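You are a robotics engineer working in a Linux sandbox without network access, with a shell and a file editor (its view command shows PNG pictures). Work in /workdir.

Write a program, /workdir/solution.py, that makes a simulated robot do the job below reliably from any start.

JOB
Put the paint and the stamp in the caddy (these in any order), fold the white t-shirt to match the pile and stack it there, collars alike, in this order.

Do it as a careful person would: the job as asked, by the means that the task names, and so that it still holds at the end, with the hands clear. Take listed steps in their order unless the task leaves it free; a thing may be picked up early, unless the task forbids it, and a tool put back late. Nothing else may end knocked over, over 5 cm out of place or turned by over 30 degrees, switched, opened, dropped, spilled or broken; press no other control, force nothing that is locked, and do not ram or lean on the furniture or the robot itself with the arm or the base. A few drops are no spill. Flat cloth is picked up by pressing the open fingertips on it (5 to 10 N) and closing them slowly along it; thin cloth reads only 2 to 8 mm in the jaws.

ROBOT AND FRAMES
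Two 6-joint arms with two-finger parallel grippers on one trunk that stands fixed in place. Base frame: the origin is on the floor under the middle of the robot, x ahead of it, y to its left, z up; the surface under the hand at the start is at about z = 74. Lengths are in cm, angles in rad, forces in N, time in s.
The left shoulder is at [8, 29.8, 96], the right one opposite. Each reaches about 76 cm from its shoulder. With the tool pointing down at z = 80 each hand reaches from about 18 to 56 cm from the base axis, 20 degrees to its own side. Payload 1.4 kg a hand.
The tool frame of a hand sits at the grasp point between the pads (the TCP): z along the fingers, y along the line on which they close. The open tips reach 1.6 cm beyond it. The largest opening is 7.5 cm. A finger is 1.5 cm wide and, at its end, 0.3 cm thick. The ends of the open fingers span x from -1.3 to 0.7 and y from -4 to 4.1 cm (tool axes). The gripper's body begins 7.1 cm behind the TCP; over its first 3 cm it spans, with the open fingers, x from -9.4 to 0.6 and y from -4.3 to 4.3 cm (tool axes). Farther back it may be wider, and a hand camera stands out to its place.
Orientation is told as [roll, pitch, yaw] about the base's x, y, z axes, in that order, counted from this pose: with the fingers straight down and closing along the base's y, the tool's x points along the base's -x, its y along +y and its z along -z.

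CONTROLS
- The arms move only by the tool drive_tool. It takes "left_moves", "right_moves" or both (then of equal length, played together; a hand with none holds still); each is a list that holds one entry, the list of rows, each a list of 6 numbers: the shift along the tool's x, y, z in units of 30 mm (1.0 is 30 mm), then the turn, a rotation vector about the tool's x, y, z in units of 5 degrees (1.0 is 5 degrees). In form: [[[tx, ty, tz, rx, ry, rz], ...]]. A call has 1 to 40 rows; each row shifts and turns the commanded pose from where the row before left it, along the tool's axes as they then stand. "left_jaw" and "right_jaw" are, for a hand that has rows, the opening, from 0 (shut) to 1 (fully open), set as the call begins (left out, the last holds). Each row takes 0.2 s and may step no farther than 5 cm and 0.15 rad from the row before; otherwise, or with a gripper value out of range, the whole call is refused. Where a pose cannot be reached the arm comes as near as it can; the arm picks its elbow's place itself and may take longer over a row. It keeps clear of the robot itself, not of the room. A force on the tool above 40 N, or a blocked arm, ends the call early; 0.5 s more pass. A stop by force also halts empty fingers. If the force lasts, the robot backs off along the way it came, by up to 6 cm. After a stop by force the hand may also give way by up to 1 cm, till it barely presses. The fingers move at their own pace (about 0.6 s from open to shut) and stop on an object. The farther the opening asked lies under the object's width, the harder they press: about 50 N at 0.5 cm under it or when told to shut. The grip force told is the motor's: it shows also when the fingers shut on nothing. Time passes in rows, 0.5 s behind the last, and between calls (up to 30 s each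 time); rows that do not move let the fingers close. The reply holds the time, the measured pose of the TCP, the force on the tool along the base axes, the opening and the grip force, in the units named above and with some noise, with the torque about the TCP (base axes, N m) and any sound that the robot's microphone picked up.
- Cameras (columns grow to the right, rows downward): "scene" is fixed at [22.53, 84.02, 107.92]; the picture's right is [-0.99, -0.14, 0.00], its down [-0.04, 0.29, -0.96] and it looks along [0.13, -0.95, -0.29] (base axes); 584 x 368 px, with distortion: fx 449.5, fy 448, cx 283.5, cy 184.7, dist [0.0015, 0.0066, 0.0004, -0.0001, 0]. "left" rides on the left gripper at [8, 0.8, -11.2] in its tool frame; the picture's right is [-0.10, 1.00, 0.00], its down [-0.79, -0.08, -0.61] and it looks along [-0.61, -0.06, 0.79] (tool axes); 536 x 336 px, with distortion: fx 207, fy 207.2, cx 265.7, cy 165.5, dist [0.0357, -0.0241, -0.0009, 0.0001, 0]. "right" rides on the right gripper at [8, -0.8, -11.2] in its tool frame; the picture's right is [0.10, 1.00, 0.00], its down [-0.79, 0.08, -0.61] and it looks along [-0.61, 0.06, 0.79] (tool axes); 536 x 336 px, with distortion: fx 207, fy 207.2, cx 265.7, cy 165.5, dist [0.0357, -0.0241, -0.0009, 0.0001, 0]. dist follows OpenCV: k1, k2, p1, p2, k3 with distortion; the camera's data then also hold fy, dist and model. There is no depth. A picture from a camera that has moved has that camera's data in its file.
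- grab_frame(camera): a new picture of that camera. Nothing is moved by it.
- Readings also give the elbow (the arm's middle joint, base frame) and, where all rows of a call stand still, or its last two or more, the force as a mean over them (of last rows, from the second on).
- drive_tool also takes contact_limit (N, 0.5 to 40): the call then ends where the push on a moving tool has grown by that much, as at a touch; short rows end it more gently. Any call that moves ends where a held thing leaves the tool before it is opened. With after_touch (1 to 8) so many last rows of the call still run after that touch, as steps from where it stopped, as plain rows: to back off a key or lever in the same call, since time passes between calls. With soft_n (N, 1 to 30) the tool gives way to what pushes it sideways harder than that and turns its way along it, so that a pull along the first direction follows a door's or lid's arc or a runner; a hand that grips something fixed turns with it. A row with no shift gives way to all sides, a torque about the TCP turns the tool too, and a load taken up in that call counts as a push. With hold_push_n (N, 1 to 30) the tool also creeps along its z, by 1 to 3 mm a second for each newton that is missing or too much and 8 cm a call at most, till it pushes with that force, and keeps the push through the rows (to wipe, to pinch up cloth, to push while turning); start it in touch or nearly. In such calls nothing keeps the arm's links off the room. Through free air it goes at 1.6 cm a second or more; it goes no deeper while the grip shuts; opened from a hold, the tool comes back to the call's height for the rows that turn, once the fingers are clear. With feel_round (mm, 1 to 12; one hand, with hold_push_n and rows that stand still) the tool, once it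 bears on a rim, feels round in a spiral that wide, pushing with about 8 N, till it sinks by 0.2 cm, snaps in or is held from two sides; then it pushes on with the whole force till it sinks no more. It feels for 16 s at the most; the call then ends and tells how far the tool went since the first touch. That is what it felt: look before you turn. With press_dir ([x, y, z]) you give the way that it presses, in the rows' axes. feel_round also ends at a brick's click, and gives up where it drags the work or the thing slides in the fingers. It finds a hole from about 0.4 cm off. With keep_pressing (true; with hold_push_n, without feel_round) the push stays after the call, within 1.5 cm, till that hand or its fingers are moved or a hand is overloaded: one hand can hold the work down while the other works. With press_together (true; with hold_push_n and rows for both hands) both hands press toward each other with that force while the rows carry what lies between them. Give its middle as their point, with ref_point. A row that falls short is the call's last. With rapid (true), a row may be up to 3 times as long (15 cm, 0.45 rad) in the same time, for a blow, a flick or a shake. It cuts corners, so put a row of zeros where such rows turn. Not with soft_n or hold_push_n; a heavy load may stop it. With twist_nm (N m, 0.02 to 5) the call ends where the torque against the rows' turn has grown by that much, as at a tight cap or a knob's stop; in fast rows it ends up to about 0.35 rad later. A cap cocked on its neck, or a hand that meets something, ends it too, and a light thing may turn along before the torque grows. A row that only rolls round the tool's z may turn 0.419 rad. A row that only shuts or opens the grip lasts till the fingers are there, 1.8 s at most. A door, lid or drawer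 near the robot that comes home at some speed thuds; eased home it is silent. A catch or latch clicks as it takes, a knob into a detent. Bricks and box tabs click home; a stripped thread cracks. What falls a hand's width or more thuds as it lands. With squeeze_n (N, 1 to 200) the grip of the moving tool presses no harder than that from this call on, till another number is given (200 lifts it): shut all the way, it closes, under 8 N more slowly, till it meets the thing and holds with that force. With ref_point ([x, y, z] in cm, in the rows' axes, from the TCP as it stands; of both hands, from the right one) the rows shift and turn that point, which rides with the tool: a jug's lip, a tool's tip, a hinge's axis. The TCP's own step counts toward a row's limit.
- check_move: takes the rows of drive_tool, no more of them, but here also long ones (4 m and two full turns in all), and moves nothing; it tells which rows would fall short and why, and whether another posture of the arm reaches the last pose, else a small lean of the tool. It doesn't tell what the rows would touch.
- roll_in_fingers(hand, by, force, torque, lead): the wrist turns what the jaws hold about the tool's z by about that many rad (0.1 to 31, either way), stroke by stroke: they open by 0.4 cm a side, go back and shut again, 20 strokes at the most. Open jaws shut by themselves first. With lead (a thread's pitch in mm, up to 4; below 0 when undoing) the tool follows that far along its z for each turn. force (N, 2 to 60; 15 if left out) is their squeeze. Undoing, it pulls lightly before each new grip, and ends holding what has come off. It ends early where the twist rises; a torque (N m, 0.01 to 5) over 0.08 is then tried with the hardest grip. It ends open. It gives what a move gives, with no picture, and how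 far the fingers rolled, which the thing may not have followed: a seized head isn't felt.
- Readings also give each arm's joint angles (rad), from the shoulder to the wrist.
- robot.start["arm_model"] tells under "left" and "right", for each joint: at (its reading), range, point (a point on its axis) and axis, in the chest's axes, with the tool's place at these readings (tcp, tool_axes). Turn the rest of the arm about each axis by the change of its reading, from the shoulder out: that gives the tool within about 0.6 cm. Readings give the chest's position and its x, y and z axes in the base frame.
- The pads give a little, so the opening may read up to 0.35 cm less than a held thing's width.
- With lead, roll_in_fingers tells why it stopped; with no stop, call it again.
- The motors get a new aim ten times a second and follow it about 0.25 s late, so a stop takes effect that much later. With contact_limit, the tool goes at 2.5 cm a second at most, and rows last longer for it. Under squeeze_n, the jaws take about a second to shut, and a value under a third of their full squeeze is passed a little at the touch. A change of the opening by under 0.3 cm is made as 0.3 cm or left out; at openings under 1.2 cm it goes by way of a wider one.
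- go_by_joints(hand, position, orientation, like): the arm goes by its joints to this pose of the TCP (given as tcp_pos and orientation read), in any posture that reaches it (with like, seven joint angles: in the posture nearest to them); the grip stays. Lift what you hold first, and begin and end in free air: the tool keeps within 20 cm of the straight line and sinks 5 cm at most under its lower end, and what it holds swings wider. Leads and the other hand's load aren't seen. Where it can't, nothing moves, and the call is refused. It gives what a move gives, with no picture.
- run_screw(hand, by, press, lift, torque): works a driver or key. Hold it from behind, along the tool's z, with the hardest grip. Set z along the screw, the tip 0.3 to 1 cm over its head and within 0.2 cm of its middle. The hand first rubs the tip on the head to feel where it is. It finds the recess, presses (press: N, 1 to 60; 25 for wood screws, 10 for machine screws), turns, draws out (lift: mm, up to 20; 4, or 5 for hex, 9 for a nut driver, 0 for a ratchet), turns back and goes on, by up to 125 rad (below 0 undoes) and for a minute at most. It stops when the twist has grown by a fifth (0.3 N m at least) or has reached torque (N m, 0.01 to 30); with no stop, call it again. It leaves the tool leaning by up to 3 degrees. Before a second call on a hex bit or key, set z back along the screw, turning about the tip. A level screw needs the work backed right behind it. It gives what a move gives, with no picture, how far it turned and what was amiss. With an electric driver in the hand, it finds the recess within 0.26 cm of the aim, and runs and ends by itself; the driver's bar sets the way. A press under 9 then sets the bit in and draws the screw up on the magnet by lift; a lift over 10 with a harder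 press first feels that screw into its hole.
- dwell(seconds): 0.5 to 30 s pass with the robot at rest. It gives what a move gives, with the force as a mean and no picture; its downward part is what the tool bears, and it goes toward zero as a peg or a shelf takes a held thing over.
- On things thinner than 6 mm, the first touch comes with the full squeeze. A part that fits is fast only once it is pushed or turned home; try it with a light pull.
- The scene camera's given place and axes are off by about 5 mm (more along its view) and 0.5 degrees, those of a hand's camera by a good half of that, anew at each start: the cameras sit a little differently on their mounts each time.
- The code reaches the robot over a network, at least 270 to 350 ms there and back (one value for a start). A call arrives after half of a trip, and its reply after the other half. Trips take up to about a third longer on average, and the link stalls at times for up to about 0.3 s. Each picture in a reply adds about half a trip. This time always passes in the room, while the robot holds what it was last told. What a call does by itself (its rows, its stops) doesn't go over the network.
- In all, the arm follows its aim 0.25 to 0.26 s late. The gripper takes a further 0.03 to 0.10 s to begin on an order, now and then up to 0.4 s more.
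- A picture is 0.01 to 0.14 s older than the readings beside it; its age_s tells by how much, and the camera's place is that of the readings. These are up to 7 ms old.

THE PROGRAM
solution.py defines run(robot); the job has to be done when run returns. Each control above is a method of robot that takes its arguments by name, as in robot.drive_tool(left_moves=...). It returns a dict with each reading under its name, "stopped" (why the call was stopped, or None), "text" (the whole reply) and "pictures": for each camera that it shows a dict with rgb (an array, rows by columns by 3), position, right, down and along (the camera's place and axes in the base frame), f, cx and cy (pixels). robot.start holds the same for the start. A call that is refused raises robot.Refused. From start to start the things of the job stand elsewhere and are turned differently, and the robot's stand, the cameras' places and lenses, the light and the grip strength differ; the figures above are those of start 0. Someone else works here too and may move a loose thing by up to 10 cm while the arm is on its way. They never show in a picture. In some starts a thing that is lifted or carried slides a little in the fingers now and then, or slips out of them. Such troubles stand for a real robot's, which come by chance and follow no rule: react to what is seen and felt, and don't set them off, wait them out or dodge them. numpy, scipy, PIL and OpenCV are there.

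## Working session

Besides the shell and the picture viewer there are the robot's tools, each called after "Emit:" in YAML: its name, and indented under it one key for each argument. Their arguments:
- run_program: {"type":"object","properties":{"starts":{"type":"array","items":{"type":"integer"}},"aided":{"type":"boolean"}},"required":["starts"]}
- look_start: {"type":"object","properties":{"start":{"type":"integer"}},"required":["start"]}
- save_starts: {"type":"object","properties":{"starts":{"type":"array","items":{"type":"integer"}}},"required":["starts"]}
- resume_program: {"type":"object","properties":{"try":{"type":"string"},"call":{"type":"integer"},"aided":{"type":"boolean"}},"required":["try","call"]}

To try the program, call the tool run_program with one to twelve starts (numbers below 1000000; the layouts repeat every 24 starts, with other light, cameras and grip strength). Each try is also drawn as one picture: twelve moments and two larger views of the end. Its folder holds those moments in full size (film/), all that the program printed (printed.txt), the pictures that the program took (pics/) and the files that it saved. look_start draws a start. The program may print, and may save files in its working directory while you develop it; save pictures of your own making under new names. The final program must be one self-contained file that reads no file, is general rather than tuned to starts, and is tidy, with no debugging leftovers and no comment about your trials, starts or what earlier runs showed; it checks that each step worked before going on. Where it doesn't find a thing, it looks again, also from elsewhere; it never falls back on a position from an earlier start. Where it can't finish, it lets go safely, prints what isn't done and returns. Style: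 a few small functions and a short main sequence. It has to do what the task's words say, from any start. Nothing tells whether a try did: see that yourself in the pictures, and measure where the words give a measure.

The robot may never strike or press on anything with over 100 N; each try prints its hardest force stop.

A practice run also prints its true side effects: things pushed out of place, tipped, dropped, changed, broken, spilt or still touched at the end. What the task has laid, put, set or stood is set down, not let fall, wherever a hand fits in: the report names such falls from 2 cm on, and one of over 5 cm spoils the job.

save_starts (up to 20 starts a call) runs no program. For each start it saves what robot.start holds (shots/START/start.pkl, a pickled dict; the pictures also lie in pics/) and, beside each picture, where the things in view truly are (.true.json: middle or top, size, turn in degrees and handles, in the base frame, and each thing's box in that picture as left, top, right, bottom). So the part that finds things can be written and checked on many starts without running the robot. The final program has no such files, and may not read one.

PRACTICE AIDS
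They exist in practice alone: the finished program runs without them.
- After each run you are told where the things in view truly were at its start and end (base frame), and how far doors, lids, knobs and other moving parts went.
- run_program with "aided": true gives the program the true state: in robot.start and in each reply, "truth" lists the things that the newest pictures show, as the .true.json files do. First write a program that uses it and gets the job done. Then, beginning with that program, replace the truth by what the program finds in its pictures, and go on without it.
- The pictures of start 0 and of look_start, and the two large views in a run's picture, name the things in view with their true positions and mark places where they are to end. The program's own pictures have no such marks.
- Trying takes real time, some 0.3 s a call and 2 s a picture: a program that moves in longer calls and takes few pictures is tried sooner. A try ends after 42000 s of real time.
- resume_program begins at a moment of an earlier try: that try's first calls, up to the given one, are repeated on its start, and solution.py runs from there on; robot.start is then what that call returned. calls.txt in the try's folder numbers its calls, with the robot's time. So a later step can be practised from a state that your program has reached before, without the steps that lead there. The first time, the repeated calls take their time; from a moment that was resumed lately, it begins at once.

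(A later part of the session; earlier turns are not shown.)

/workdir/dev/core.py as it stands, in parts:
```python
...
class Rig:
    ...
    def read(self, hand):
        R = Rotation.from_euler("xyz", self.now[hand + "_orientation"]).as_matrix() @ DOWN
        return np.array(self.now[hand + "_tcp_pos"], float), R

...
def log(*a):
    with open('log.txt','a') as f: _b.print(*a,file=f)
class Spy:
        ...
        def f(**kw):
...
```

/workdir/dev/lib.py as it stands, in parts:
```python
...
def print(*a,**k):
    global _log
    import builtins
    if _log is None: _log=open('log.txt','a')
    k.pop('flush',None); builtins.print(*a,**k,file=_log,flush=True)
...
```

View /workdir/dev/v.png

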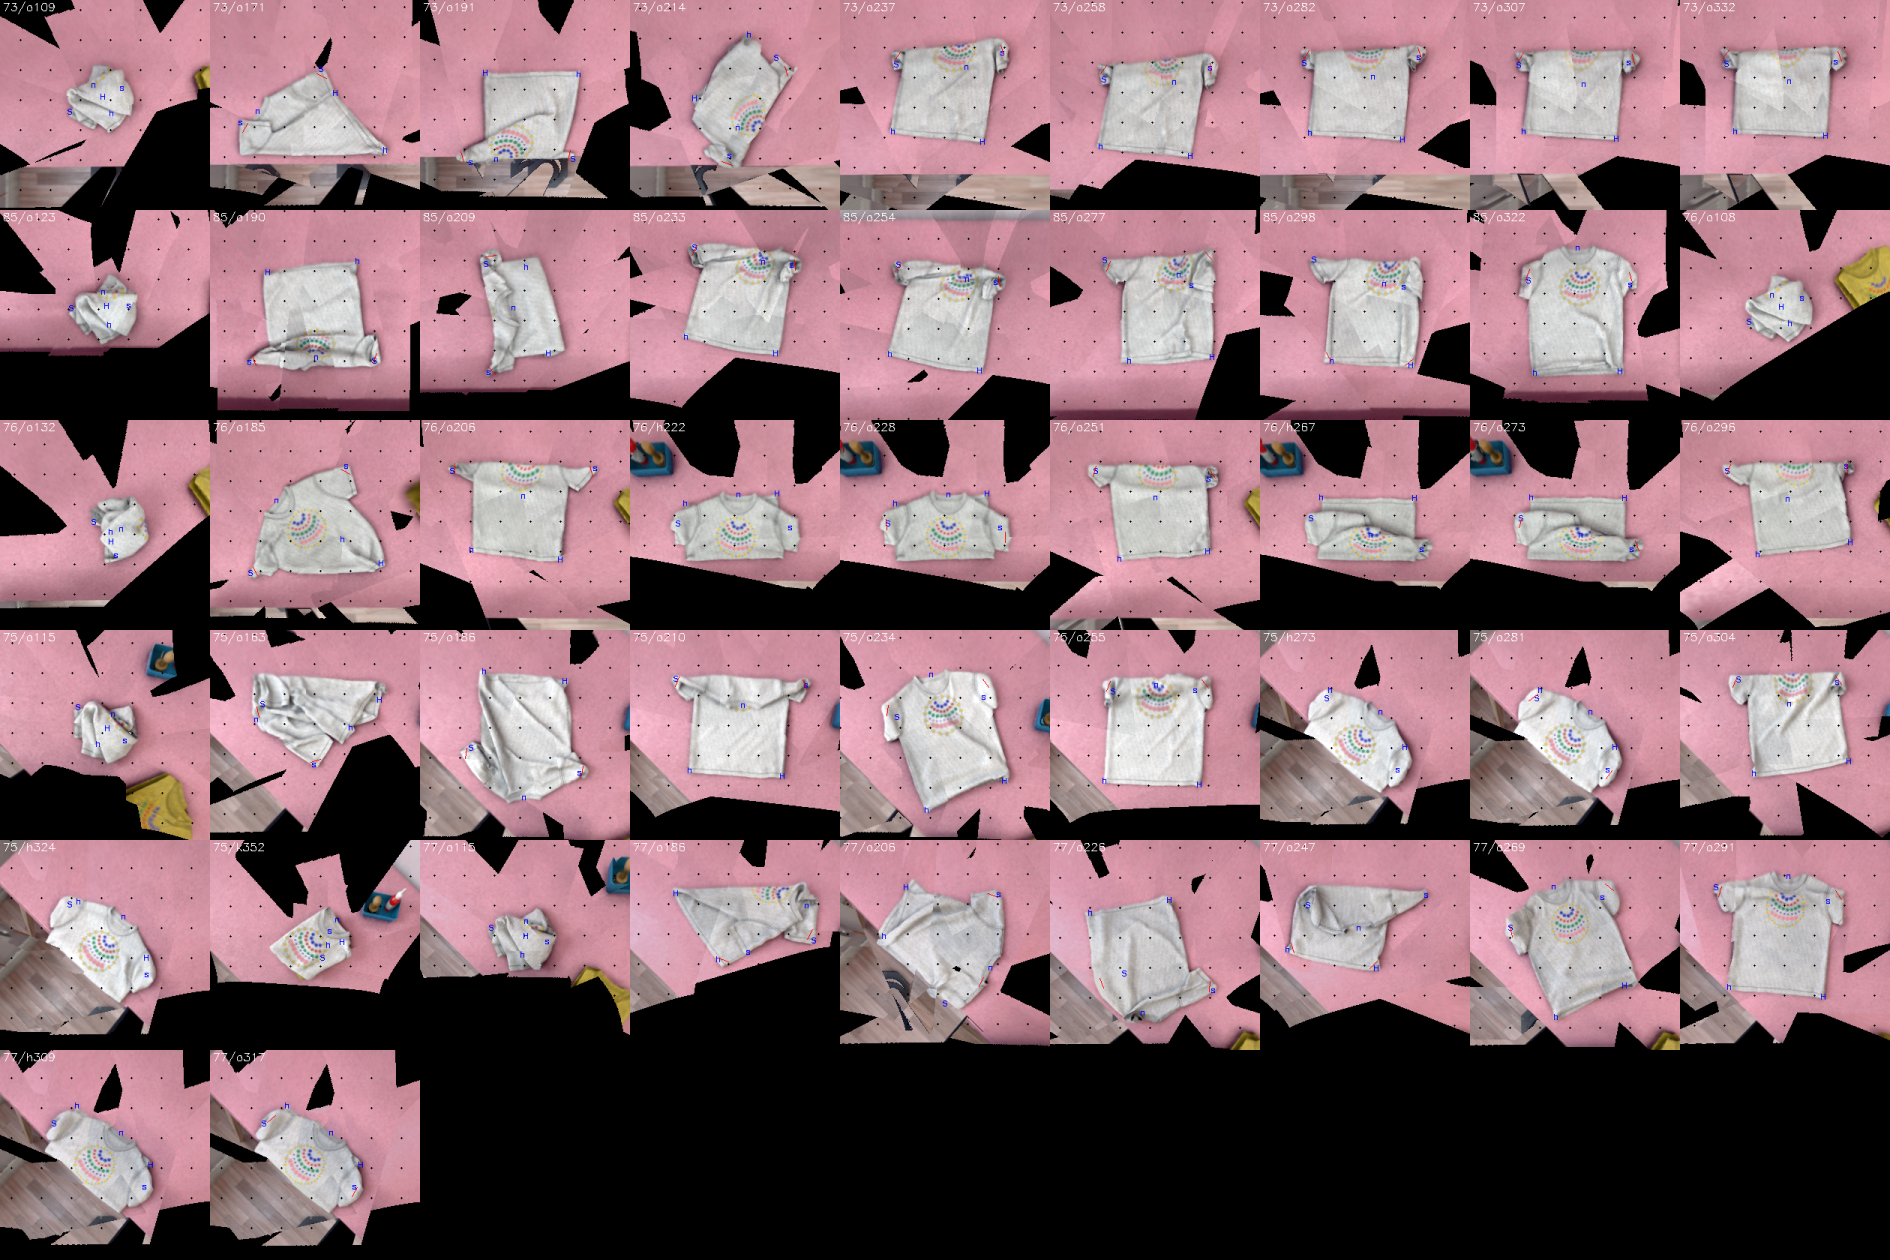

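```bash
cd /workdir/runs; for s in 73 85 76 94 79; do echo "== $s"; grep -B3 "^MISSED" 036_start$s/log.txt | cut -c1-260; done
```

```text
== 73
TRUTH o237 [[42.0, 17.2, 74.5], [38.6, -12.6, 74.8], [68.2, -19.3, 74.1], [64.2, 16.2, 75.7]] [63.5, -7.3, 74.2] 0.68 77.5 area 1039.9375 {}
PLAN side 1 held -1 collar 1 pile [ 42. -14.] crease [28. 20.] 3.141592653589793 [  5.7   2.2   2.7   7.  200. ]
#238 t=476.8 w=4464 halve/fold_in_half/pinch/press_on/travel | l [63.13 16.94 83.89] F[-2.1, -0.1, 0.0] o3.56 g0.1 | r [ 58.79 -15.72  79.37] F[-3.6, 0.5, 0.8] o3.56 g0.0 left hand out of reach, approached as far as the arm can: row 18 (row 18: the arm can't t
MISSED the left hand fell short
== 85
TRUTH o233 [[41.6, 16.3, 75.4], [36.1, -13.4, 74.2], [65.5, -18.9, 75.8], [71.2, 13.6, 76.1]] [66.6, -9.4, 74.2] 0.7 79.2 area 1105.875 {}
PLAN side 1 held -1 collar 1 pile [ 36. -16.] crease [28. 18.] 3.141592653589793 [  5.1   1.2   3.2   0.  177. ]
#234 t=514.7 w=4693 halve/fold_in_half/pinch/press_on/travel | l [61.53 11.61 80.97] F[-2.6, 0.0, 1.0] o3.6 g0.2 | r [ 56.15 -17.69  83.08] F[2.3, 0.8, 1.5] o3.6 g0.0 left hand out of reach, approached as far as the arm can: row 19 (row 19: the arm can't take 
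MISSED the right hand fell short
== 76
#119 t=243.4 w=938 pen_out/lay_by_diagonal/take_tail/travel | l [ 36.12 -11.4   92.17] F[0.7, 0.0, -0.4] o7.49 g0.0
LENGTH 31.731339358977294
#121 t=245.8 w=976 diagonal/take_tail/pinch/press_on/travel | l [ 39.72 -15.06  87.46] F[-7.4, 6.9, -0.9] o3.49 g0.2 left hand out of reach, approached as far as the arm can: row 4 (row 4: the arm would meet the other arm; short by 0.3 cm and 0.017 rad)
MISSED the left hand fell short
== 94
   hold ['BY_SLEEVES'] [ 59.38 -19.06] [26.56 -7.1 ] -0.22
   hold ['TO_SWAP'] [26.56 -7.1 ] [ 59.38 -19.06] 0.11
#172 t=359.4 w=2774 out/lay_by_corners/pinch/press_on/travel | l [27.53 -6.39 87.34] F[0.8, -2.1, -0.5] o3.51 g0.0 | r [ 58.87 -18.13  79.33] F[0.5, 1.6, 0.5] o3.51 g0.0 left hand out of reach, approached as far as the arm can: row 16 (row 16: the arm would me
MISSED the left hand fell short
--
   hold ['BY_SLEEVES'] [ 59.7  -18.89] [26.83 -6.94] -0.22
   hold ['TO_SWAP'] [26.83 -6.94] [ 59.7  -18.89] 0.1
#191 t=404.9 w=2852 out/lay_by_corners/pinch/press_on/travel | l [28.08 -5.84 87.61] F[-2.7, 4.5, -0.7] o3.51 g0.0 | r [ 59.22 -17.83  79.34] F[1.1, 0.4, 0.6] o3.51 g0.0 left hand out of reach, approached as far as the arm can: row 39 (row 39: the arm would me
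MISSED the left hand fell short
--
#235 t=503.4 w=3832 halve/open_out/lay_by_corners/pinch/move | l [58.7   0.15 77.08] F[-5.1, 4.0, 0.3] o0.42 g49.8 | r [ 22.53 -17.56  77.96] F[-0.4, 0.8, -1.3] o0.36 g50.2
spread [ 64. -20.] 0.0 1 3.3
#236 t=506.3 w=3917 lay_by_corners/spread/lay/sweep/move | l [54.89  1.44 84.51] F[-6.0, 2.4, -2.2] o0.42 g50.7 | r [ 22.13 -20.6   84.47] F[0.8, 0.4, -0.8] o0.36 g50.1 right hand out of reach, approached as far as the arm can: row 3 (row 3: the arm would meet
MISSED the left hand fell short
== 79
#363 t=716.4 w=6226 halve/open_out/lay_by_corners/pinch/move | l [48.31 -3.81 76.9 ] F[-6.0, 3.7, -0.1] o0.31 g46.7 | r [ 20.89 -25.53  78.28] F[0.2, -0.2, -1.6] o0.39 g52.5
spread [ 62. -26.] 0.0 1 8.3
#364 t=719.0 w=6272 lay_by_corners/spread/lay/sweep/move | l [46.85 -4.12 81.22] F[5.0, -3.8, -0.3] o0.31 g46.6 | r [ 21.06 -26.43  81.18] F[1.5, 0.2, -0.8] o0.39 g52.2 right hand out of reach, approached as far as the arm can: row 2 (row 2: the arm would meet
MISSED the left hand fell short
--
LIE 5 area 153.3125 face False flaw inf cuffs False ready False
TRUTH o384 [[48.2, -2.9, 75.8], [60.6, -26.4, 75.4], [35.3, -49.8, 74.1], [32.9, -19.8, 74.1]] [20.5, -29.6, 74.7] 0.71 78.6 area 153.3125 {}
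#385 t=743.3 w=6489 agonal/take_corner/pinch/press_on/travel | l [ 25.77  43.79 100.12] F[0.5, 0.9, 0.4] o3.55 g0.0 | r [ 20.81 -26.52  81.34] F[1.1, 0.3, -0.6] o3.47 g0.0 right hand out of reach, approached as far as the arm can: row 1 (row 1: the arm would m
MISSED the right hand fell short
```

```bash
cd /workdir/runs; grep -h "out of reach\|stopped" 036_start*/log.txt | sed 's/F\[[^]]*\] o[0-9.]* g[0-9.]*//g; s/out of reach, approached as far as the arm can//' | cut -c1-290 | awk 'NR<70'; grep -c "out of reach" 036_start*/log.txt; head -c 1500 036_start73/calls.txt
```

```text
#89 t=164.6 w=236 done/make_room/slide_caddy/move | l [57.05 53.68 87.37]  left hand : row 7 (row 7: the arm can't take that pose from this posture; short by 0.7 cm and 0.0 rad)
#142 t=260.3 w=1773 lve/open_out/lay_by_diagonal/let_go/move | l [ 53.39  23.74 104.43]  left hand : row 4 (row 4: joint 4 at its end (1 is at the shoulder); short by 0.5 cm and 0.0 rad)
#238 t=476.8 w=4464 halve/fold_in_half/pinch/press_on/travel | l [63.13 16.94 83.89]  | r [ 58.79 -15.72  79.37]  left hand : row 18 (row 18: the arm can't take that pose from this posture; short by 1.2 cm and 0.035 rad)
#240 t=478.8 w=4467 __exit__/recovering/put_down/let_go/move | l [63.53 16.98 85.71]  left hand : row 1 (row 1: the arm can't take that pose from this posture; short by 0.7 cm and 0.017 rad)
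#351 t=711.2 w=6567 done/return_caddy/slide_caddy/travel | l [54.12 52.62 87.11]  | r [ 25.67 -43.81 100.  ]  left hand : row 8 (row 8: the arm can't take that pose from this posture; short by 1.0 cm and 0.07 rad)
#352 t=712.2 w=6568 one/return_caddy/slide_caddy/settle/move | l [55.91 53.64 88.6 ]  left hand : row 1 (row 1: the arm can't take that pose from this posture; short by 1.2 cm and 0.052 rad)
#353 t=713.2 w=6569 one/return_caddy/slide_caddy/settle/move | l [55.51 53.56 87.65]  left hand : row 1 (row 1: the arm can't take that pose from this posture; short by 0.8 cm and 0.035 rad)
#155 t=299.6 w=1906 n_out/lay_by_diagonal/spread/let_go/move | l [62.09  2.58 82.73]  | r [ 61.37 -42.81  82.56]  left hand : row 3 (row 3: the arm is stretched; short by 1.0 cm and 0.0 rad)
#121 t=245.8 w=976 diagonal/take_tail/pinch/press_on/travel | l [ 39.72 -15.06  87.46]  left hand : row 4 (row 4: the arm would meet the other arm; short by 0.3 cm and 0.017 rad)
#257 t=574.0 w=5801 halve/fold_in_half/lift_line/sweep/move | l [57.5  15.18 99.58]  | r [ 60.55 -14.11 100.92]  stops so far: 1 stopped in row 9 (right hand): the arm was blocked; the commanded pose is now the measured one
#192 t=400.7 w=3608 lay_by_corners/spread/lay/sweep/move | l [ 71.97  -6.33 114.18]  | r [ 54.01 -31.09 115.73]  left hand : row 20 (row 20: the arm is stretched; short by 0.6 cm and 0.035 rad)
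#193 t=402.0 w=3628 lay_by_corners/spread/lay/sweep/move | l [ 72.17  -5.93 114.31]  | r [ 53.73 -31.18 116.89]  left hand : row 1 (row 1: the arm is stretched; short by 1.9 cm and 0.087 rad)
#115 t=210.9 w=322 done/make_room/slide_caddy/settle/move | r [ 63.81 -29.11  88.34]  right hand : row 1 (row 1: the arm can't take that pose from this posture; short by 0.5 cm and 0.0 rad)
#116 t=211.9 w=324 done/make_room/slide_caddy/settle/move | r [ 62.74 -29.    86.31]  right hand : row 1 (row 1: the arm can't take that pose from this posture; short by 0.5 cm and 0.035 rad)
#117 t=213.1 w=327 done/make_room/slide_caddy/move | r [ 62.71 -29.07  84.48]  right hand : row 2 (row 2: the arm can't take that pose from this posture; short by 1.2 cm and 0.017 rad)
#139 t=253.8 w=408 done/make_room/slide_caddy/settle/move | r [ 63.33 -29.04  86.62]  right hand : row 1 (row 1: the arm can't take that pose from this posture; short by 0.4 cm and 0.0 rad)
#140 t=254.9 w=410 done/make_room/slide_caddy/settle/move | r [ 63.12 -29.03  87.2 ]  right hand : row 1 (row 1: the arm can't take that pose from this posture; short by 0.6 cm and 0.017 rad)
#141 t=256.2 w=413 done/make_room/slide_caddy/move | r [ 63.05 -29.06  86.3 ]  right hand : row 2 (row 2: the arm can't take that pose from this posture; short by 1.4 cm and 0.017 rad)
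#163 t=297.3 w=507 done/make_room/slide_caddy/settle/move | r [ 63.15 -28.99  86.99]  right hand : row 1 (row 1: the arm can't take that pose from this posture; short by 0.5 cm and 0.0 rad)
#164 t=298.3 w=508 done/make_room/slide_caddy/settle/move | r [ 63.15 -29.02  87.02]  right hand : row 1 (row 1: the arm can't take that pose from this posture; short by 0.4 cm and 0.0 rad)
#165 t=299.6 w=510 done/make_room/slide_caddy/move | r [ 63.1  -29.03  85.7 ]  right hand : row 2 (row 2: the arm can't take that pose from this posture; short by 1.3 cm and 0.017 rad)
#188 t=341.5 w=565 done/make_room/slide_caddy/settle/move | r [ 63.77 -29.26  87.82]  right hand : row 1 (row 1: the arm can't take that pose from this posture; short by 0.4 cm and 0.035 rad)
#189 t=342.8 w=566 done/make_room/slide_caddy/move | r [ 63.54 -29.04  85.7 ]  right hand : row 2 (row 2: the arm can't take that pose from this posture; short by 0.4 cm and 0.017 rad)
#214 t=386.4 w=628 done/put_down/let_go/move | r [ 59.1  -28.93  97.37]  right hand : row 3 (row 3: the arm can't take that pose from this posture; short by 1.1 cm and 0.0 rad)
#301 t=572.4 w=4490 lay_by_corners/spread/lay/sweep/move | l [ 69.73  -8.54 112.96]  | r [ 53.99 -34.1  115.24]  left hand : row 17 (row 17: the arm is stretched; short by 1.6 cm and 0.105 rad)
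#302 t=573.5 w=4510 lay_by_corners/spread/lay/sweep/move | l [ 69.9   -8.42 113.13]  | r [ 53.93 -33.83 115.57]  left hand : row 1 (row 1: the arm is stretched; short by 2.0 cm and 0.122 rad)
#364 t=719.0 w=6272 lay_by_corners/spread/lay/sweep/move | l [46.85 -4.12 81.22]  | r [ 21.06 -26.43  81.18]  right hand : row 2 (row 2: the arm would meet the robot's body; short by 1.2 cm and 0.052 rad)
#369 t=728.4 w=6462 __exit__/recovering/put_down/let_go/move | r [ 20.87 -26.44  81.19]  right hand : row 1 (row 1: the arm would meet the robot's body; short by 2.1 cm and 0.0 rad)
#370 t=729.5 w=6464 _out/__exit__/recovering/put_down/travel | r [ 20.75 -26.45  81.29]  right hand : row 1 (row 1: the arm would meet the robot's body; short by 3.0 cm and 0.0 rad)
#371 t=730.5 w=6465 lve/open_out/find_shirt/see_shirt/travel | l [ 25.38  43.6  100.15]  | r [ 20.77 -26.48  81.3 ]  right hand : row 1 (row 1: the arm would meet the robot's body; short by 3.1 cm and 0.0 rad)
#373 t=732.2 w=6469 lve/open_out/find_shirt/see_shirt/travel | l [ 25.53  43.73 100.05]  | r [ 20.77 -26.48  81.3 ]  right hand : row 1 (row 1: the arm would meet the robot's body; short by 3.2 cm and 0.0 rad)
#375 t=733.8 w=6472 lve/open_out/find_shirt/see_shirt/travel | l [ 25.64  43.69 100.03]  | r [ 20.77 -26.5   81.3 ]  right hand : row 1 (row 1: the arm would meet the robot's body; short by 3.1 cm and 0.0 rad)
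#377 t=735.4 w=6474 lve/open_out/find_shirt/see_shirt/travel | l [ 25.63  43.78 100.02]  | r [ 20.77 -26.5   81.3 ]  right hand : row 1 (row 1: the arm would meet the robot's body; short by 3.1 cm and 0.0 rad)
#379 t=737.1 w=6477 lve/open_out/find_shirt/see_shirt/travel | l [25.66 43.85 99.91]  | r [ 20.77 -26.5   81.3 ]  right hand : row 1 (row 1: the arm would meet the robot's body; short by 3.0 cm and 0.0 rad)
#381 t=738.8 w=6480 lve/open_out/find_shirt/see_shirt/travel | l [25.66 43.81 99.93]  | r [ 20.77 -26.5   81.3 ]  right hand : row 1 (row 1: the arm would meet the robot's body; short by 2.9 cm and 0.0 rad)
#383 t=740.4 w=6483 lve/open_out/find_shirt/see_shirt/travel | l [ 25.67  43.85 100.14]  | r [ 20.78 -26.5   81.3 ]  right hand : row 1 (row 1: the arm would meet the robot's body; short by 3.1 cm and 0.0 rad)
#385 t=743.3 w=6489 agonal/take_corner/pinch/press_on/travel | l [ 25.77  43.79 100.12]  | r [ 20.81 -26.52  81.34]  right hand : row 1 (row 1: the arm would meet the robot's body; short by 3.0 cm and 0.0 rad)
#390 t=749.6 w=6498 __exit__/recovering/put_down/let_go/move | r [ 20.8  -26.53  81.34]  right hand : row 1 (row 1: the arm would meet the robot's body; short by 1.9 cm and 0.0 rad)
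#391 t=750.7 w=6499 _out/__exit__/recovering/put_down/travel | r [ 20.8  -26.53  81.34]  right hand : row 1 (row 1: the arm would meet the robot's body; short by 3.3 cm and 0.0 rad)
#392 t=752.3 w=6502 lve/open_out/find_shirt/see_shirt/travel | l [25.64 43.78 99.88]  | r [ 20.79 -26.57  81.32]  right hand : row 1 (row 1: the arm would meet the robot's body; short by 3.2 cm and 0.0 rad)
#394 t=753.9 w=6505 lve/open_out/find_shirt/see_shirt/travel | l [25.55 43.68 99.94]  | r [ 20.79 -26.57  81.32]  right hand : row 1 (row 1: the arm would meet the robot's body; short by 3.0 cm and 0.0 rad)
#396 t=755.5 w=6508 lve/open_out/find_shirt/see_shirt/travel | l [ 25.69  43.78 100.01]  | r [ 20.79 -26.57  81.32]  right hand : row 1 (row 1: the arm would meet the robot's body; short by 3.2 cm and 0.0 rad)
#398 t=757.2 w=6512 lve/open_out/find_shirt/see_shirt/travel | l [ 25.7   43.83 100.01]  | r [ 20.79 -26.57  81.32]  right hand : row 1 (row 1: the arm would meet the robot's body; short by 3.0 cm and 0.0 rad)
#400 t=758.9 w=6514 lve/open_out/find_shirt/see_shirt/travel | l [25.73 43.77 99.99]  | r [ 20.78 -26.57  81.32]  right hand : row 1 (row 1: the arm would meet the robot's body; short by 3.2 cm and 0.0 rad)
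#402 t=760.5 w=6517 lve/open_out/find_shirt/see_shirt/travel | l [25.73 43.77 99.98]  | r [ 20.78 -26.57  81.32]  right hand : row 1 (row 1: the arm would meet the robot's body; short by 3.0 cm and 0.0 rad)
#404 t=762.2 w=6520 lve/open_out/find_shirt/see_shirt/travel | l [ 25.65  43.73 100.06]  | r [ 20.78 -26.57  81.32]  right hand : row 1 (row 1: the arm would meet the robot's body; short by 3.1 cm and 0.0 rad)
#410 t=769.5 w=6528 done/put_down/let_go/move | r [ 20.77 -26.58  81.31]  right hand : row 1 (row 1: the arm would meet the robot's body; short by 2.0 cm and 0.0 rad)
#411 t=770.6 w=6529 done/put_down/travel | r [ 20.77 -26.59  81.31]  right hand : row 1 (row 1: the arm would meet the robot's body; short by 2.9 cm and 0.0 rad)
#412 t=771.6 w=6531 rn_caddy/see_caddy/locate/look_at/travel | l [ 25.68  43.78 100.07]  | r [ 20.76 -26.56  81.34]  right hand : row 1 (row 1: the arm would meet the robot's body; short by 3.0 cm and 0.0 rad)
#414 t=773.2 w=6534 rn_caddy/see_caddy/locate/look_at/travel | l [25.66 43.7  99.94]  | r [ 20.75 -26.56  81.34]  right hand : row 1 (row 1: the arm would meet the robot's body; short by 3.1 cm and 0.0 rad)
#416 t=775.3 w=6537 eturn_caddy/see_caddy/locate/tour/travel | l [25.61 43.72 99.95]  | r [ 20.75 -26.56  81.34]  right hand : row 1 (row 1: the arm would meet the robot's body; short by 3.1 cm and 0.0 rad)
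#434 t=802.0 w=6580 eturn_caddy/see_caddy/locate/tour/travel | r [ 20.67 -26.57  81.32]  right hand : row 1 (row 1: the arm would meet the robot's body; short by 3.0 cm and 0.0 rad)
#436 t=803.6 w=6582 eturn_caddy/see_caddy/locate/tour/travel | r [ 20.67 -26.57  81.32]  right hand : row 1 (row 1: the arm would meet the robot's body; short by 3.0 cm and 0.0 rad)
#438 t=805.1 w=6585 eturn_caddy/see_caddy/locate/tour/travel | r [ 20.67 -26.57  81.32]  right hand : row 1 (row 1: the arm would meet the robot's body; short by 3.2 cm and 0.0 rad)
#440 t=806.9 w=6588 eturn_caddy/see_caddy/locate/tour/travel | r [ 20.67 -26.57  81.32]  right hand : row 1 (row 1: the arm would meet the robot's body; short by 3.0 cm and 0.0 rad)
#442 t=808.3 w=6590 eturn_caddy/see_caddy/locate/tour/travel | r [ 20.67 -26.57  81.32]  right hand : row 1 (row 1: the arm would meet the robot's body; short by 3.1 cm and 0.0 rad)
#444 t=809.8 w=6593 eturn_caddy/see_caddy/locate/tour/travel | r [ 20.66 -26.57  81.32]  right hand : row 1 (row 1: the arm would meet the robot's body; short by 3.3 cm and 0.0 rad)
#446 t=811.4 w=6595 eturn_caddy/see_caddy/locate/tour/travel | r [ 20.66 -26.57  81.32]  right hand : row 1 (row 1: the arm would meet the robot's body; short by 3.1 cm and 0.0 rad)
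#448 t=813.0 w=6597 eturn_caddy/see_caddy/locate/tour/travel | r [ 20.66 -26.57  81.32]  right hand : row 1 (row 1: the arm would meet the robot's body; short by 2.9 cm and 0.0 rad)
#450 t=814.5 w=6599 eturn_caddy/see_caddy/locate/tour/travel | r [ 20.66 -26.58  81.32]  right hand : row 1 (row 1: the arm would meet the robot's body; short by 3.2 cm and 0.0 rad)
#452 t=816.1 w=6602 eturn_caddy/see_caddy/locate/tour/travel | r [ 20.66 -26.58  81.32]  right hand : row 1 (row 1: the arm would meet the robot's body; short by 2.9 cm and 0.0 rad)
#454 t=817.6 w=6605 eturn_caddy/see_caddy/locate/tour/travel | r [ 20.66 -26.58  81.32]  right hand : row 1 (row 1: the arm would meet the robot's body; short by 3.2 cm and 0.0 rad)
#456 t=819.1 w=6608 eturn_caddy/see_caddy/locate/tour/travel | r [ 20.66 -26.58  81.32]  right hand : row 1 (row 1: the arm would meet the robot's body; short by 3.0 cm and 0.0 rad)
#457 t=820.8 w=6611 rn_caddy/see_caddy/locate/look_at/travel | l [25.69 43.76 99.99]  | r [ 20.65 -26.58  81.32]  right hand : row 1 (row 1: the arm would meet the robot's body; short by 2.9 cm and 0.0 rad)
#459 t=822.4 w=6613 rn_caddy/see_caddy/locate/look_at/travel | l [25.68 43.76 99.98]  | r [ 20.65 -26.58  81.32]  right hand : row 1 (row 1: the arm would meet the robot's body; short by 3.4 cm and 0.0 rad)
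#461 t=824.0 w=6615 eturn_caddy/see_caddy/locate/tour/travel | l [ 25.61  43.73 100.07]  | r [ 20.65 -26.58  81.32]  right hand : row 1 (row 1: the arm would meet the robot's body; short by 2.9 cm and 0.0 rad)
#479 t=850.8 w=6653 eturn_caddy/see_caddy/locate/tour/travel | r [ 20.64 -26.58  81.32]  right hand : row 1 (row 1: the arm would meet the robot's body; short by 3.0 cm and 0.0 rad)
#481 t=852.3 w=6656 eturn_caddy/see_caddy/locate/tour/travel | r [ 20.64 -26.58  81.32]  right hand : row 1 (row 1: the arm would meet the robot's body; short by 3.1 cm and 0.0 rad)
#483 t=853.9 w=6659 eturn_caddy/see_caddy/locate/tour/travel | r [ 20.64 -26.58  81.32]  right hand : row 1 (row 1: the arm would meet the robot's body; short by 3.0 cm and 0.0 rad)
036_start72/log.txt:0
036_start73/log.txt:7
036_start75/log.txt:1
036_start76/log.txt:1
036_start77/log.txt:2
036_start79/log.txt:69
036_start80/log.txt:0
036_start81/log.txt:2
036_start84/log.txt:0
036_start85/log.txt:2
036_start89/log.txt:0
036_start94/log.txt:12
1 2.7 s drive_tool
2 4.3 s drive_tool
3 4.6 s grab_frame
4 6.5 s drive_tool
5 6.8 s grab_frame
6 9.8 s drive_tool
7 10.0 s grab_frame
8 13.1 s drive_tool
9 13.3 s grab_frame
10 15.9 s drive_tool
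11 16.2 s grab_frame
12 18.3 s drive_tool
13 18.6 s grab_frame
14 20.5 s drive_tool
15 20.8 s grab_frame
16 23.8 s drive_tool
17 24.0 s grab_frame
18 27.6 s drive_tool
19 30.9 s drive_tool
20 31.2 s grab_frame
21 34.2 s drive_tool
22 34.5 s grab_frame
23 36.4 s drive_tool
24 36.7 s grab_frame
25 38.8 s drive_tool
26 39.1 s grab_frame
27 41.6 s drive_tool
28 41.9 s grab_frame
29 44.8 s drive_tool
30 45.1 s grab_frame
31 48.0 s drive_tool
32 48.3 s grab_frame
33 50.2 s drive_tool
34 50.5 s grab_frame
35 52.5 s drive_tool
36 52.7 s grab_frame
37 55.6 s drive_tool
38 55.9 s grab_frame
39 57.8 s drive_tool
40 58.1 s grab_frame
41 60.2 s drive_tool
42 68.9 s drive_tool
43 69.1 s grab_frame
44 71.9 s drive_tool
45 72.2 s grab_frame
46 76.6 s drive_tool
47 76.9 s grab_frame
48 79.1 s drive_tool
49 80.1 s drive_tool
50 84.7 s drive_tool
51 87.7 s drive_tool
52 87.9 s grab_frame
53 89.5 s drive_tool
54 90.9 s drive_tool
55 92.5 s drive_tool
56 94.1 s drive_tool
57 95.9 s drive_tool
58 96.2 s grab_frame
59 98.9 s drive_tool
60 99.2 s grab_frame
61 102.2 s drive_tool
62 102.5 s grab_frame
63 105.2 s drive_tool
64 105.5 s grab_frame
65 108.4 s drive_tool
66 108.7 s grab_frame
67 110.9 s drive_tool
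68 115.1 s drive_tool
69 117.5 s drive_tool
70 117.7 s grab_frame
71 119.7 s drive_tool
72 121.1 s dr
```

```bash
cd /workdir/dev; python3 - <<'EOF'
import glob,re,cv2,numpy as np
T=[]
for h in sorted(glob.glob('/workdir/runs/035*/h*.png')):
    d=h.rsplit('/',1)[0]; n=int(h.split('/h')[-1][:-4]); os_=sorted((int(f.split('/o')[-1][:-4]),f) for f in glob.glob(d+'/o*.png')); o=[f for k,f in os_ if k<n][-1]
    L=open(d+'/log.txt').read().split('\n'); i=[k for k,l in enumerate(L) if l.startswith('TRUTH h%d '%n)][0]
    print(h[-20:],[l for l in L[:i] if l.startswith('spread')][-1][:40],'|',[l for l in L[:i] if l.startswith('PLAN')][-1][:80])
    ims=[cv2.imread(f)[38:-38,38:-38].copy() for f in (o,h)]; cv2.putText(ims[0],h[-11:-4],(3,14),0,.5,(255,255,255),1); T.append(np.vstack(ims))
T+=[0*T[0]]*(-len(T)%8)
cv2.imwrite('v.png',cv2.resize(np.vstack([np.hstack(T[i:i+8]) for i in range(0,len(T),8)]),None,fx=.92,fy=.92))
EOF
```

```text
035_start48/h210.png spread [24.  6.] 3.14 -1.0 1.72398393283 | PLAN side -1 held -1 collar 1 pile [ 42. -12.] crease [36. 36.] 2.61799387799149
035_start48/h328.png spread [ 38. -14.] 4.54 1.0 4.5168687918 | PLAN side -1 held -1 collar 1 pile [ 42. -12.] crease [36. 36.] 2.61799387799149
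035_start49/h346.png spread [68.  0.] 0.0 1.0 1.5092063302861 | PLAN side -1 held -1 collar 1 pile [ 44. -10.] crease [36. 36.] 2.61799387799149
035_start49/h450.png spread [68.  0.] 0.0 1.0 1.5092063302861 | PLAN side -1 held -1 collar 1 pile [ 44. -10.] crease [36. 36.] 2.61799387799149
035_start52/h299.png spread [26.  0.] 3.14 -1.0 1.47765029670 | PLAN side -1 held -1 collar 1 pile [ 44. -12.] crease [24. 20.] 3.14159265358979
035_start56/h218.png spread [66.  0.] 0.0 1.0 0.6198544439103 | PLAN side 1 held -1 collar 1 pile [ 38. -16.] crease [44. -2.] 4.537856055185257
035_start56/h314.png spread [66.  0.] 0.0 1.0 0.6198544439103 | PLAN side -1 held -1 collar -1 pile [40. -6.] crease [32. 34.] 2.617993877991494
035_start57/h241.png spread [66.  0.] 0.0 1.0 0.6187628559957 | PLAN side 1 held -1 collar 1 pile [ 38. -14.] crease [48.  2.] 4.71238898038469 
035_start57/h344.png spread [66.  0.] 0.0 1.0 0.6187628559957 | PLAN side -1 held -1 collar 1 pile [ 38. -14.] crease [26. 22.] 3.14159265358979
035_start58/h290.png spread [66.  0.] 0.0 1.0 0.6193745438720 | PLAN side -1 held -1 collar 1 pile [ 40. -12.] crease [36. 36.] 2.61799387799149
035_start60/h265.png spread [28. 16.] 3.14 -1.0 0.62713501962 | PLAN side 1 held -1 collar 1 pile [ 36. -18.] crease [42. -2.] 4.537856055185257
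035_start60/h375.png spread [24.  6.] 3.14 -1.0 1.73473996956 | PLAN side -1 held -1 collar -1 pile [ 38. -12.] crease [34. 30.] 2.6179938779914
035_start61/h332.png spread [70.  0.] 0.0 1.0 3.9037786764907 | PLAN side 1 held -1 collar 1 pile [ 38. -14.] crease [48.  2.] 4.71238898038469 
035_start61/h517.png spread [66.  0.] 0.0 1.0 0.6192340287969 | PLAN side -1 held -1 collar 1 pile [ 38. -14.] crease [26. 22.] 3.14159265358979
035_start65/h318.png spread [66.  0.] 0.0 1.0 0.6373540614573 | PLAN side -1 held -1 collar 1 pile [ 42. -14.] crease [26. 20.] 3.14159265358979
```

View /workdir/dev/v.png

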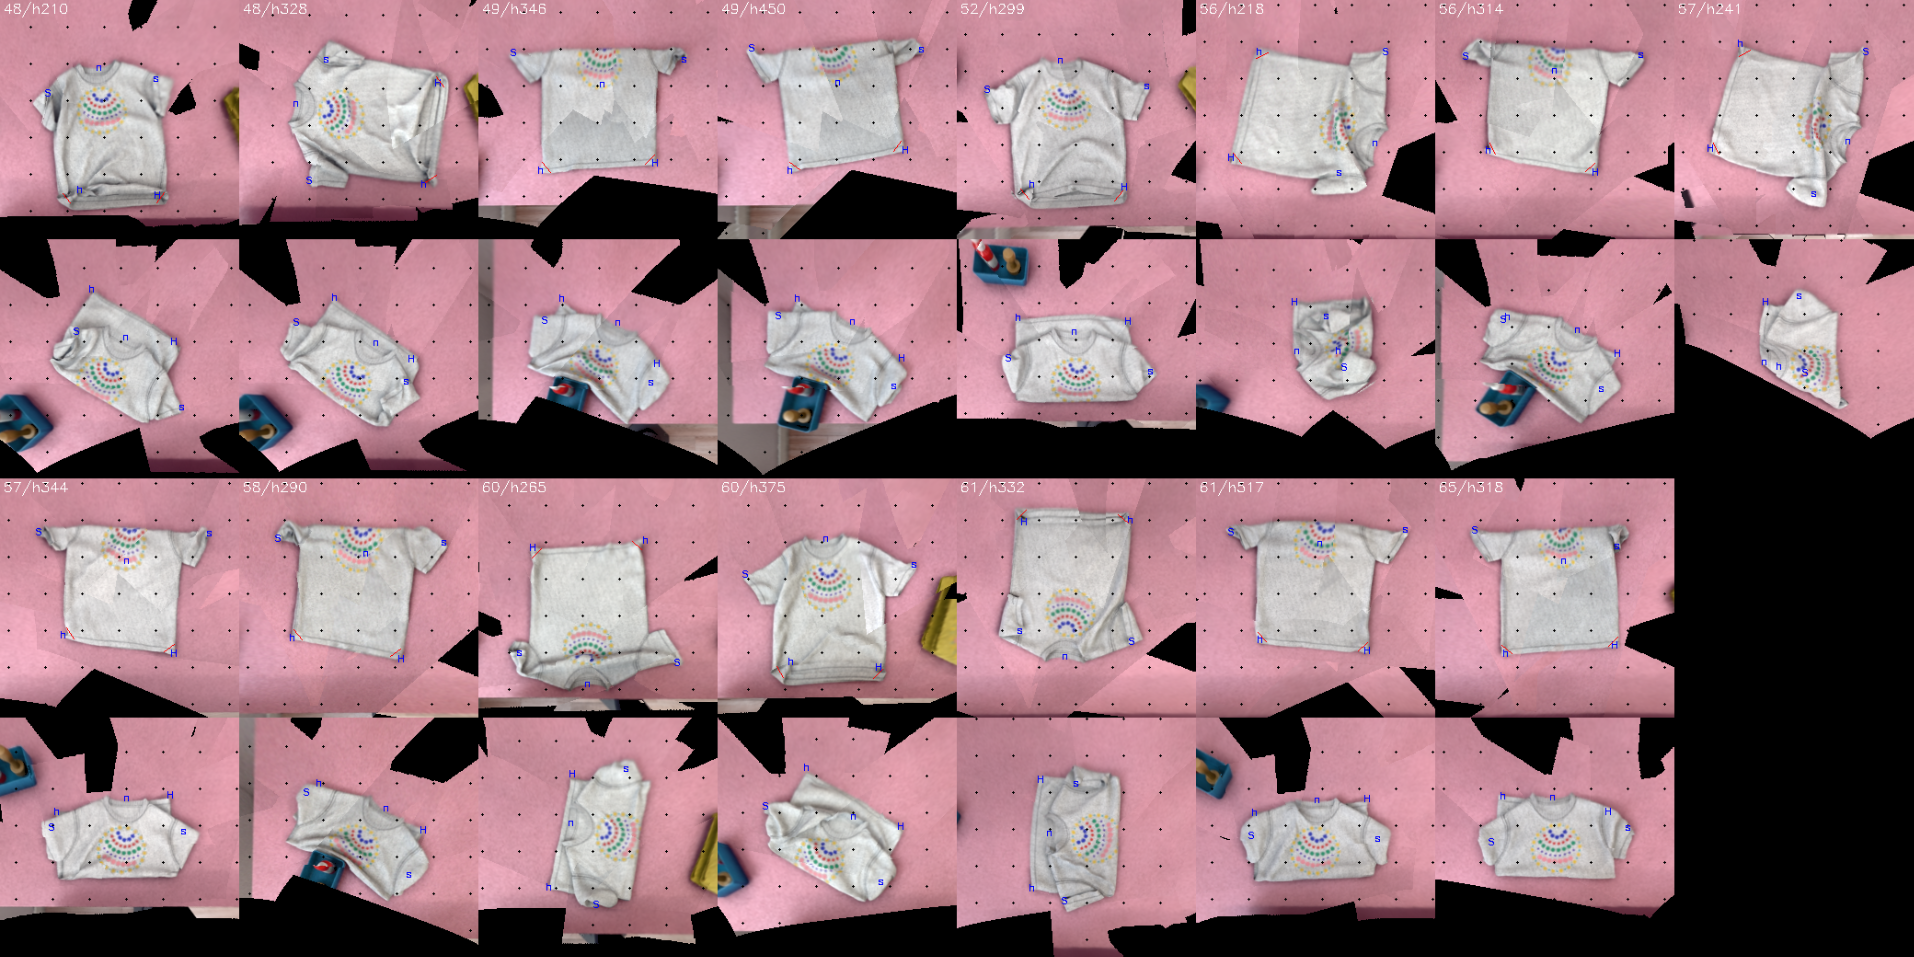

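```bash
cd /workdir/runs; awk '/^#/{split($2,a,"=");split($3,b,"="); printf "%s dt=%.1f dw=%d %s\n",$1,a[2]-t,b[2]-w,$4; t=a[2]; w=b[2]} /^(LIE|gap|LENGTH|HALVED|PACKET|PLAN)/{print substr($0,1,60)}' 036_start75/log.txt | awk '/^LIE 0/{p=1} p' | head -230 | awk '{printf "%s; ", $0} /^LIE/{print ""}' | sed 's/[a-z_]*\/\([a-z_]*\/[a-z_]*;\)/\1/g; s/ [a-z_\/]*\/\([a-z_]*\/[a-z_]*;\)/ \1/g' | cut -c1-2500
```

```text
LIE 0 area 323.75 face True flaw inf cuffs False ready False; 
#116 dt=3.8 dw=6 press_on/travel; #117 dt=1.0 dw=11 press_on/move; #118 dt=2.0 dw=52 pinch/press_on; #119 dt=1.8 dw=56 pinch/grip; #120 dt=1.4 dw=42 pinch/move; #121 dt=1.2 dw=25 take_tail/travel; #122 dt=6.5 dw=101 sweep/move; #123 dt=4.0 dw=65 sweep/move; #124 dt=3.7 dw=72 take_tail/travel; #126 dt=1.8 dw=38 take_tail/travel; LENGTH 41.15701890060616; #128 dt=3.6 dw=80 press_on/travel; #129 dt=1.0 dw=26 press_on/move; #130 dt=1.9 dw=39 pinch/press_on; #131 dt=1.8 dw=52 pinch/grip; #132 dt=1.8 dw=49 pinch/move; #133 dt=1.3 dw=31 let_go/grip; #134 dt=1.4 dw=29 let_go/move; #135 dt=2.0 dw=41 take_tail/travel; #136 dt=5.2 dw=96 sweep/move; #137 dt=4.1 dw=76 sweep/move; #138 dt=2.9 dw=44 take_tail/travel; #140 dt=2.0 dw=36 take_tail/travel; LENGTH 47.598702810827234; #142 dt=2.8 dw=50 press_on/travel; #143 dt=1.0 dw=17 press_on/move; #144 dt=1.8 dw=34 pinch/press_on; #145 dt=1.8 dw=39 pinch/grip; #146 dt=1.7 dw=34 pinch/move; #147 dt=5.9 dw=121 sweep/move; gap 32.89739287281764 32.63855494817707; #148 dt=1.1 dw=20 sweep/move; gap 36.39739287281764 35.78646019756771; #149 dt=1.2 dw=21 sweep/move; gap 39.89739287281764 39.18096726064345; #150 dt=1.2 dw=22 sweep/move; gap 43.39739287281764 42.077210247474085; #151 dt=1.2 dw=20 sweep/move; gap 46.89739287281764 44.78804582926097; #152 dt=1.2 dw=22 sweep/move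; gap 50.39739287281764 46.65785710927357; #153 dt=4.9 dw=104 sweep/move; #154 dt=1.3 dw=23 let_go/grip; #155 dt=1.4 dw=19 let_go/move; #156 dt=4.3 dw=7 see_shirt/travel; #158 dt=2.0 dw=5 see_shirt/travel; #160 dt=2.3 dw=5 see_shirt/travel; #162 dt=4.5 dw=9 see_shirt/travel; LIE 1 area 904.0 face False flaw 3.75 cuffs False ready Fals; 
#164 dt=5.4 dw=9 press_on/travel; #165 dt=1.1 dw=2 press_on/move; #166 dt=1.8 dw=23 pinch/press_on; #167 dt=2.0 dw=49 pinch/grip; #168 dt=2.1 dw=41 pinch/move; #169 dt=6.7 dw=146 sweep/move; gap 30.0 27.303738103776404; #170 dt=5.9 dw=132 sweep/move; #171 dt=1.2 dw=31 let_go/grip; #172 dt=1.7 dw=27 let_go/move; #173 dt=4.7 dw=10 see_shirt/travel; #175 dt=1.7 dw=4 see_shirt/travel; #177 dt=3.0 dw=6 see_shirt/travel; #179 dt=4.2 dw=8 see_shirt/travel; #181 dt=2.8 dw=5 see_shirt/travel; #183 dt=4.0 dw=8 see_shirt/travel; #185 dt=6.1 dw=8 see_shirt/travel; LIE 2 area 1282.625 face False flaw 1.03 cuffs False ready F; 
#187 dt=5.9 dw=12 press_on/travel; #188 dt=1.0 dw=4 press_on/move; #189 dt=2.0 dw=37 pinch/press_on; #190 dt=2.0 dw=55 pinch/grip; #191 dt=1.6 dw=40 pinch/move; #192 dt=6.1 dw=161 sweep/move; gap 39.20667691899713 38.847417635863465; #193 dt=1.1 dw=25 sweep/move; gap 42.70667691899713 42.009118535316084; #194 dt=1.2 dw=29 sweep/move; gap 46.20667691899713 45.07147708458509; #195 dt=1.2 dw=28 sweep/move; gap 49.70667691899713 46.977487084269704; #196 dt=5.7 dw=167 sweep/move; #197 dt=1.2 dw=32 let_go/grip; #198 dt=1.5 dw=13 let_go/move; #199 dt=4.0 dw=7 see_shirt/travel; #201 dt=1.7 dw=3 see_shirt/travel; #203 dt=2.4 dw=5 see_shirt/travel; #205 dt=2.9 dw=7 see_shirt/travel; #207 dt=3.1 dw=6 see_shirt/travel; #209 dt=3.5 dw=7 see_shirt/travel; LIE 3 area 1141.5 face False flaw 0.33 cuffs False ready Fal; 
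#211 dt=6.1 dw=8 press_on/travel; #212 dt=1.1 dw=4 press_on/move; #213 dt=1.8 dw=25 pinch/press_on; #214 dt=2.0 dw=42 pinch/grip; #215 dt=1.7 dw=42 pinch/move; #216 dt=7.7 dw=155 sweep/move; gap 27.0 25.667379342435602; #217 dt=1.2 dw=18 sweep/move; gap 30.5 27.606567885654997; #218 dt=6.8 dw=120 sweep/move; #219 dt=1.3 dw=22 let_go/grip; #220 dt=1.6 dw=21 let_go/move; #221 dt=4.9 dw=8 see_shirt/travel; #223 dt=1.8 dw=4 see_shirt/travel; #225 dt=2.4 dw=4 see_shirt/travel; #227 dt=3.6 dw=6 see_shirt/travel; #229 dt=3.0 dw=6 see_shirt/travel; #231 dt=3.6 dw=7 see_shirt/travel; #233 dt=6.5 dw=12 see_shirt/travel; LIE 4 area 1350.6875 face True flaw 0.8 cuffs False ready Tr; 
#235 dt=5.8 dw=8 press_on/travel; #236 dt=1.3 dw=13 press_on/move; #237 dt=2.4 dw=43 pinch/press_on; #238 dt=2.2 dw=52 pinch/grip; #239 dt=1.8 dw=53 pinch/move; #240 dt=6.8 dw=205 sweep/move; gap 34.19475109965463 33.63767768486129; #241 dt=1.3 dw=38 sweep/move; gap 37.69475109965463 36.08024443443337; #242 dt=1.2 dw=37 sweep/move; gap 41.19475109965463 37.755934648590596; #243 dt=5.7 dw=147 sweep/move; #244 dt=1.2 dw=28 let_go/grip; #245 dt=1.6 dw=10 let_go/move; #246 dt=4.3 dw=5 see_shirt/travel; #248 dt=1.7 dw=4 see_shirt/travel; #250 dt=2.3 dw=5 see_shirt/travel; #252 dt=3.2 dw=5 see_shirt/travel; #254 dt=2.9 dw=6 see_shirt/travel; LIE 5 area 1210.0625 face True flaw 0.64 cuffs False ready T; 
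PLAN side 1 held -1 collar -1 pile [ 38. -38.] crease [36.  ; #256 dt=7.1 dw=13 press_on/travel; #257 dt=1.0 dw=2 press_on/move; #258 dt=1.9 dw=24 pinch/press_on; #259 dt=2.0 dw=44 pinch/grip; #260 dt=1.8 dw=38 pinch/move; #261 dt=3.1 dw=60 sweep/move; #262 dt=3.1 dw=49 sweep/move; #263 dt=5.1 dw=81 sweep/move; #264 dt=1.2 dw=27 let_go/grip; #265 dt=1.7 dw=27 let_go/move; #266 dt=5.0 dw=8 see_shirt/travel; #268 dt=4.1 dw=6 see_shirt/travel; #270 dt=4.2 dw=7 see_shirt/travel; #272 dt=2.9 dw=5 see_shirt/travel; HALVED [37.3   6.79] 2.3597632828049315 depths [19.76 18.75 ; #274 dt=2.2 dw=3 see_shirt/travel; #276 dt=4.0 dw=8 see_shirt/travel; #278 dt=4.0 dw=7 see_shirt/travel; #280 dt=2.9 dw=6 see_shirt/travel; LIE 0 area 688.125 face True flaw 5.79 cuffs True ready Fals; 
#282 dt=4.5 dw=12 press_on/travel; #283 dt=1.1 dw=10 press_on/move; #284 dt=1.8 dw=36 pinch/press_on; #285 dt=2.0 dw=70 pinch/grip; #286 dt=1.8 dw=67 pinch/move; #287 dt=5.8 dw=166 sweep/move; gap 36.35486599573939 35.352481282112066; #288 dt=1.2 dw=31 sweep/move; gap 39.85486599573939 37.45153342685841; #289 dt=1.3 dw=34 sweep/move; gap 43.35486599573939 38.82680806405062; #290 dt=5.5 dw=169 sweep/move; #291 dt=1.2 dw=33 let_go/grip; #292 dt=1.7 dw=36 let_go/move; #293 dt=4.2 dw=7 see_shirt/travel; #295 dt=2.3 dw=3 see_shirt/travel; #297 dt=3.2 dw=7 see_shirt/travel; #299 dt=4.2 dw=8 see_shirt/travel; #301 dt=2.1 dw=5 see_shirt/travel; #303 dt=4.2 dw=7 see_shirt/travel; LIE 1 area 1093.5625 face True flaw 0.62 cuffs False ready T; 
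PLAN side 1 held -1 collar -1 pile [ 38. -38.] crease [36.  ; #305 dt=7.6 dw=16 press_on/travel; #306 dt=1.0 dw=2 press_on/move; #307 dt=1.8 dw=27 pinch/press_on; #308 dt=2.0 dw=60 pinch/grip; #309 dt=2.0 dw=49 pinch/move; #310 dt=2.9 dw=52 sweep/move; #311 dt=3.6 dw=66 sweep/move; #312 dt=5.0 dw=127 sweep/move; #313 dt=1.2 dw=32 let_go/grip; #314 dt=1.9 dw=29 let_go/move; #315 dt=4.6 dw=8 see_shirt/travel; #317 dt=4.0 dw=8 see_shirt/travel; #319 dt=4.1 dw=18 see_shirt/travel; #321 dt=3.0 dw=5 see_shirt/travel; #323 dt=2.5 dw=4 see_shirt/travel; HALVED [37.    6.46] 2.362992822189828 depths [20.79 21.41 1; #325 dt=7.2 dw=11 press_on/travel; #326 dt=1.0 dw=2 press_on/move; #327 dt=1.8 dw=3 drag_pile/press_on; #328 dt=8.7 dw=22 fold_and_stack/drag_pile; #329 dt=1.1 dw=3 let_go/grip; #330 dt=1.6 dw=5 let_go/move; #331 dt=1.6 dw=3 look_at/travel; #333 dt=3.1 dw=5 look_at/travel; #335 dt=6.2 dw=11 press_on/travel; #336 dt=1.0 dw=2 press_on/move; #337 dt=1.8 dw=30 pinch/press_on; #338 dt=2.6 dw=60 pinch/grip; #339 dt=1.7 dw=37 pinch/move; #340 dt=4.8 dw=104 sweep/move; #341 dt=5.0 dw=95 sweep/move; #343 dt=4.2 dw=92 sweep/move; #344 dt=3.5 dw=101 sweep/move; #345 dt=1.2 dw=34 let_go/grip; #346 dt=1.8 dw=31 let_go/move; #347 dt=6.2 dw=5 see_shirt/travel; #349 dt=1.7 dw=3 see_shirt/travel; #351 dt=2.2 dw=3 see_shirt/travel; PACKET [-12.3   10.97  -9.     8.43] size [23.27 17.43] out ; #354 dt=3.8 dw=6 look_at/travel; #356 dt=3.0 dw=4 look_at/travel; #358 dt=2.5 dw=4 push_stack/travel; #359 dt=2.1 dw=3 push_stack/move; #360 dt=2.8 dw=32 push_stack/move; #361 dt=1.8 dw=10 push_stack/move; #362 dt=3.3 dw=5 look_at/travel; #364 dt=3.1 dw=5 look_at/travel; #366 dt=2.5 dw=5 push_stack/travel; #367 dt=1.9 dw=3 push_stack/move; #368 dt=1.0 dw=1 settle/move; #369 dt=2.8 dw=29 push_stack/move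; #370 dt=1.8 dw=27 push_stack/move; #371 dt=3.9 dw=55 look_at/travel; #373 dt=3.1 dw=38 look_at/travel; #375 dt=3.0 dw=37 push_stack/travel; #376 dt=1.8 dw=23 push_stack/move; 
```

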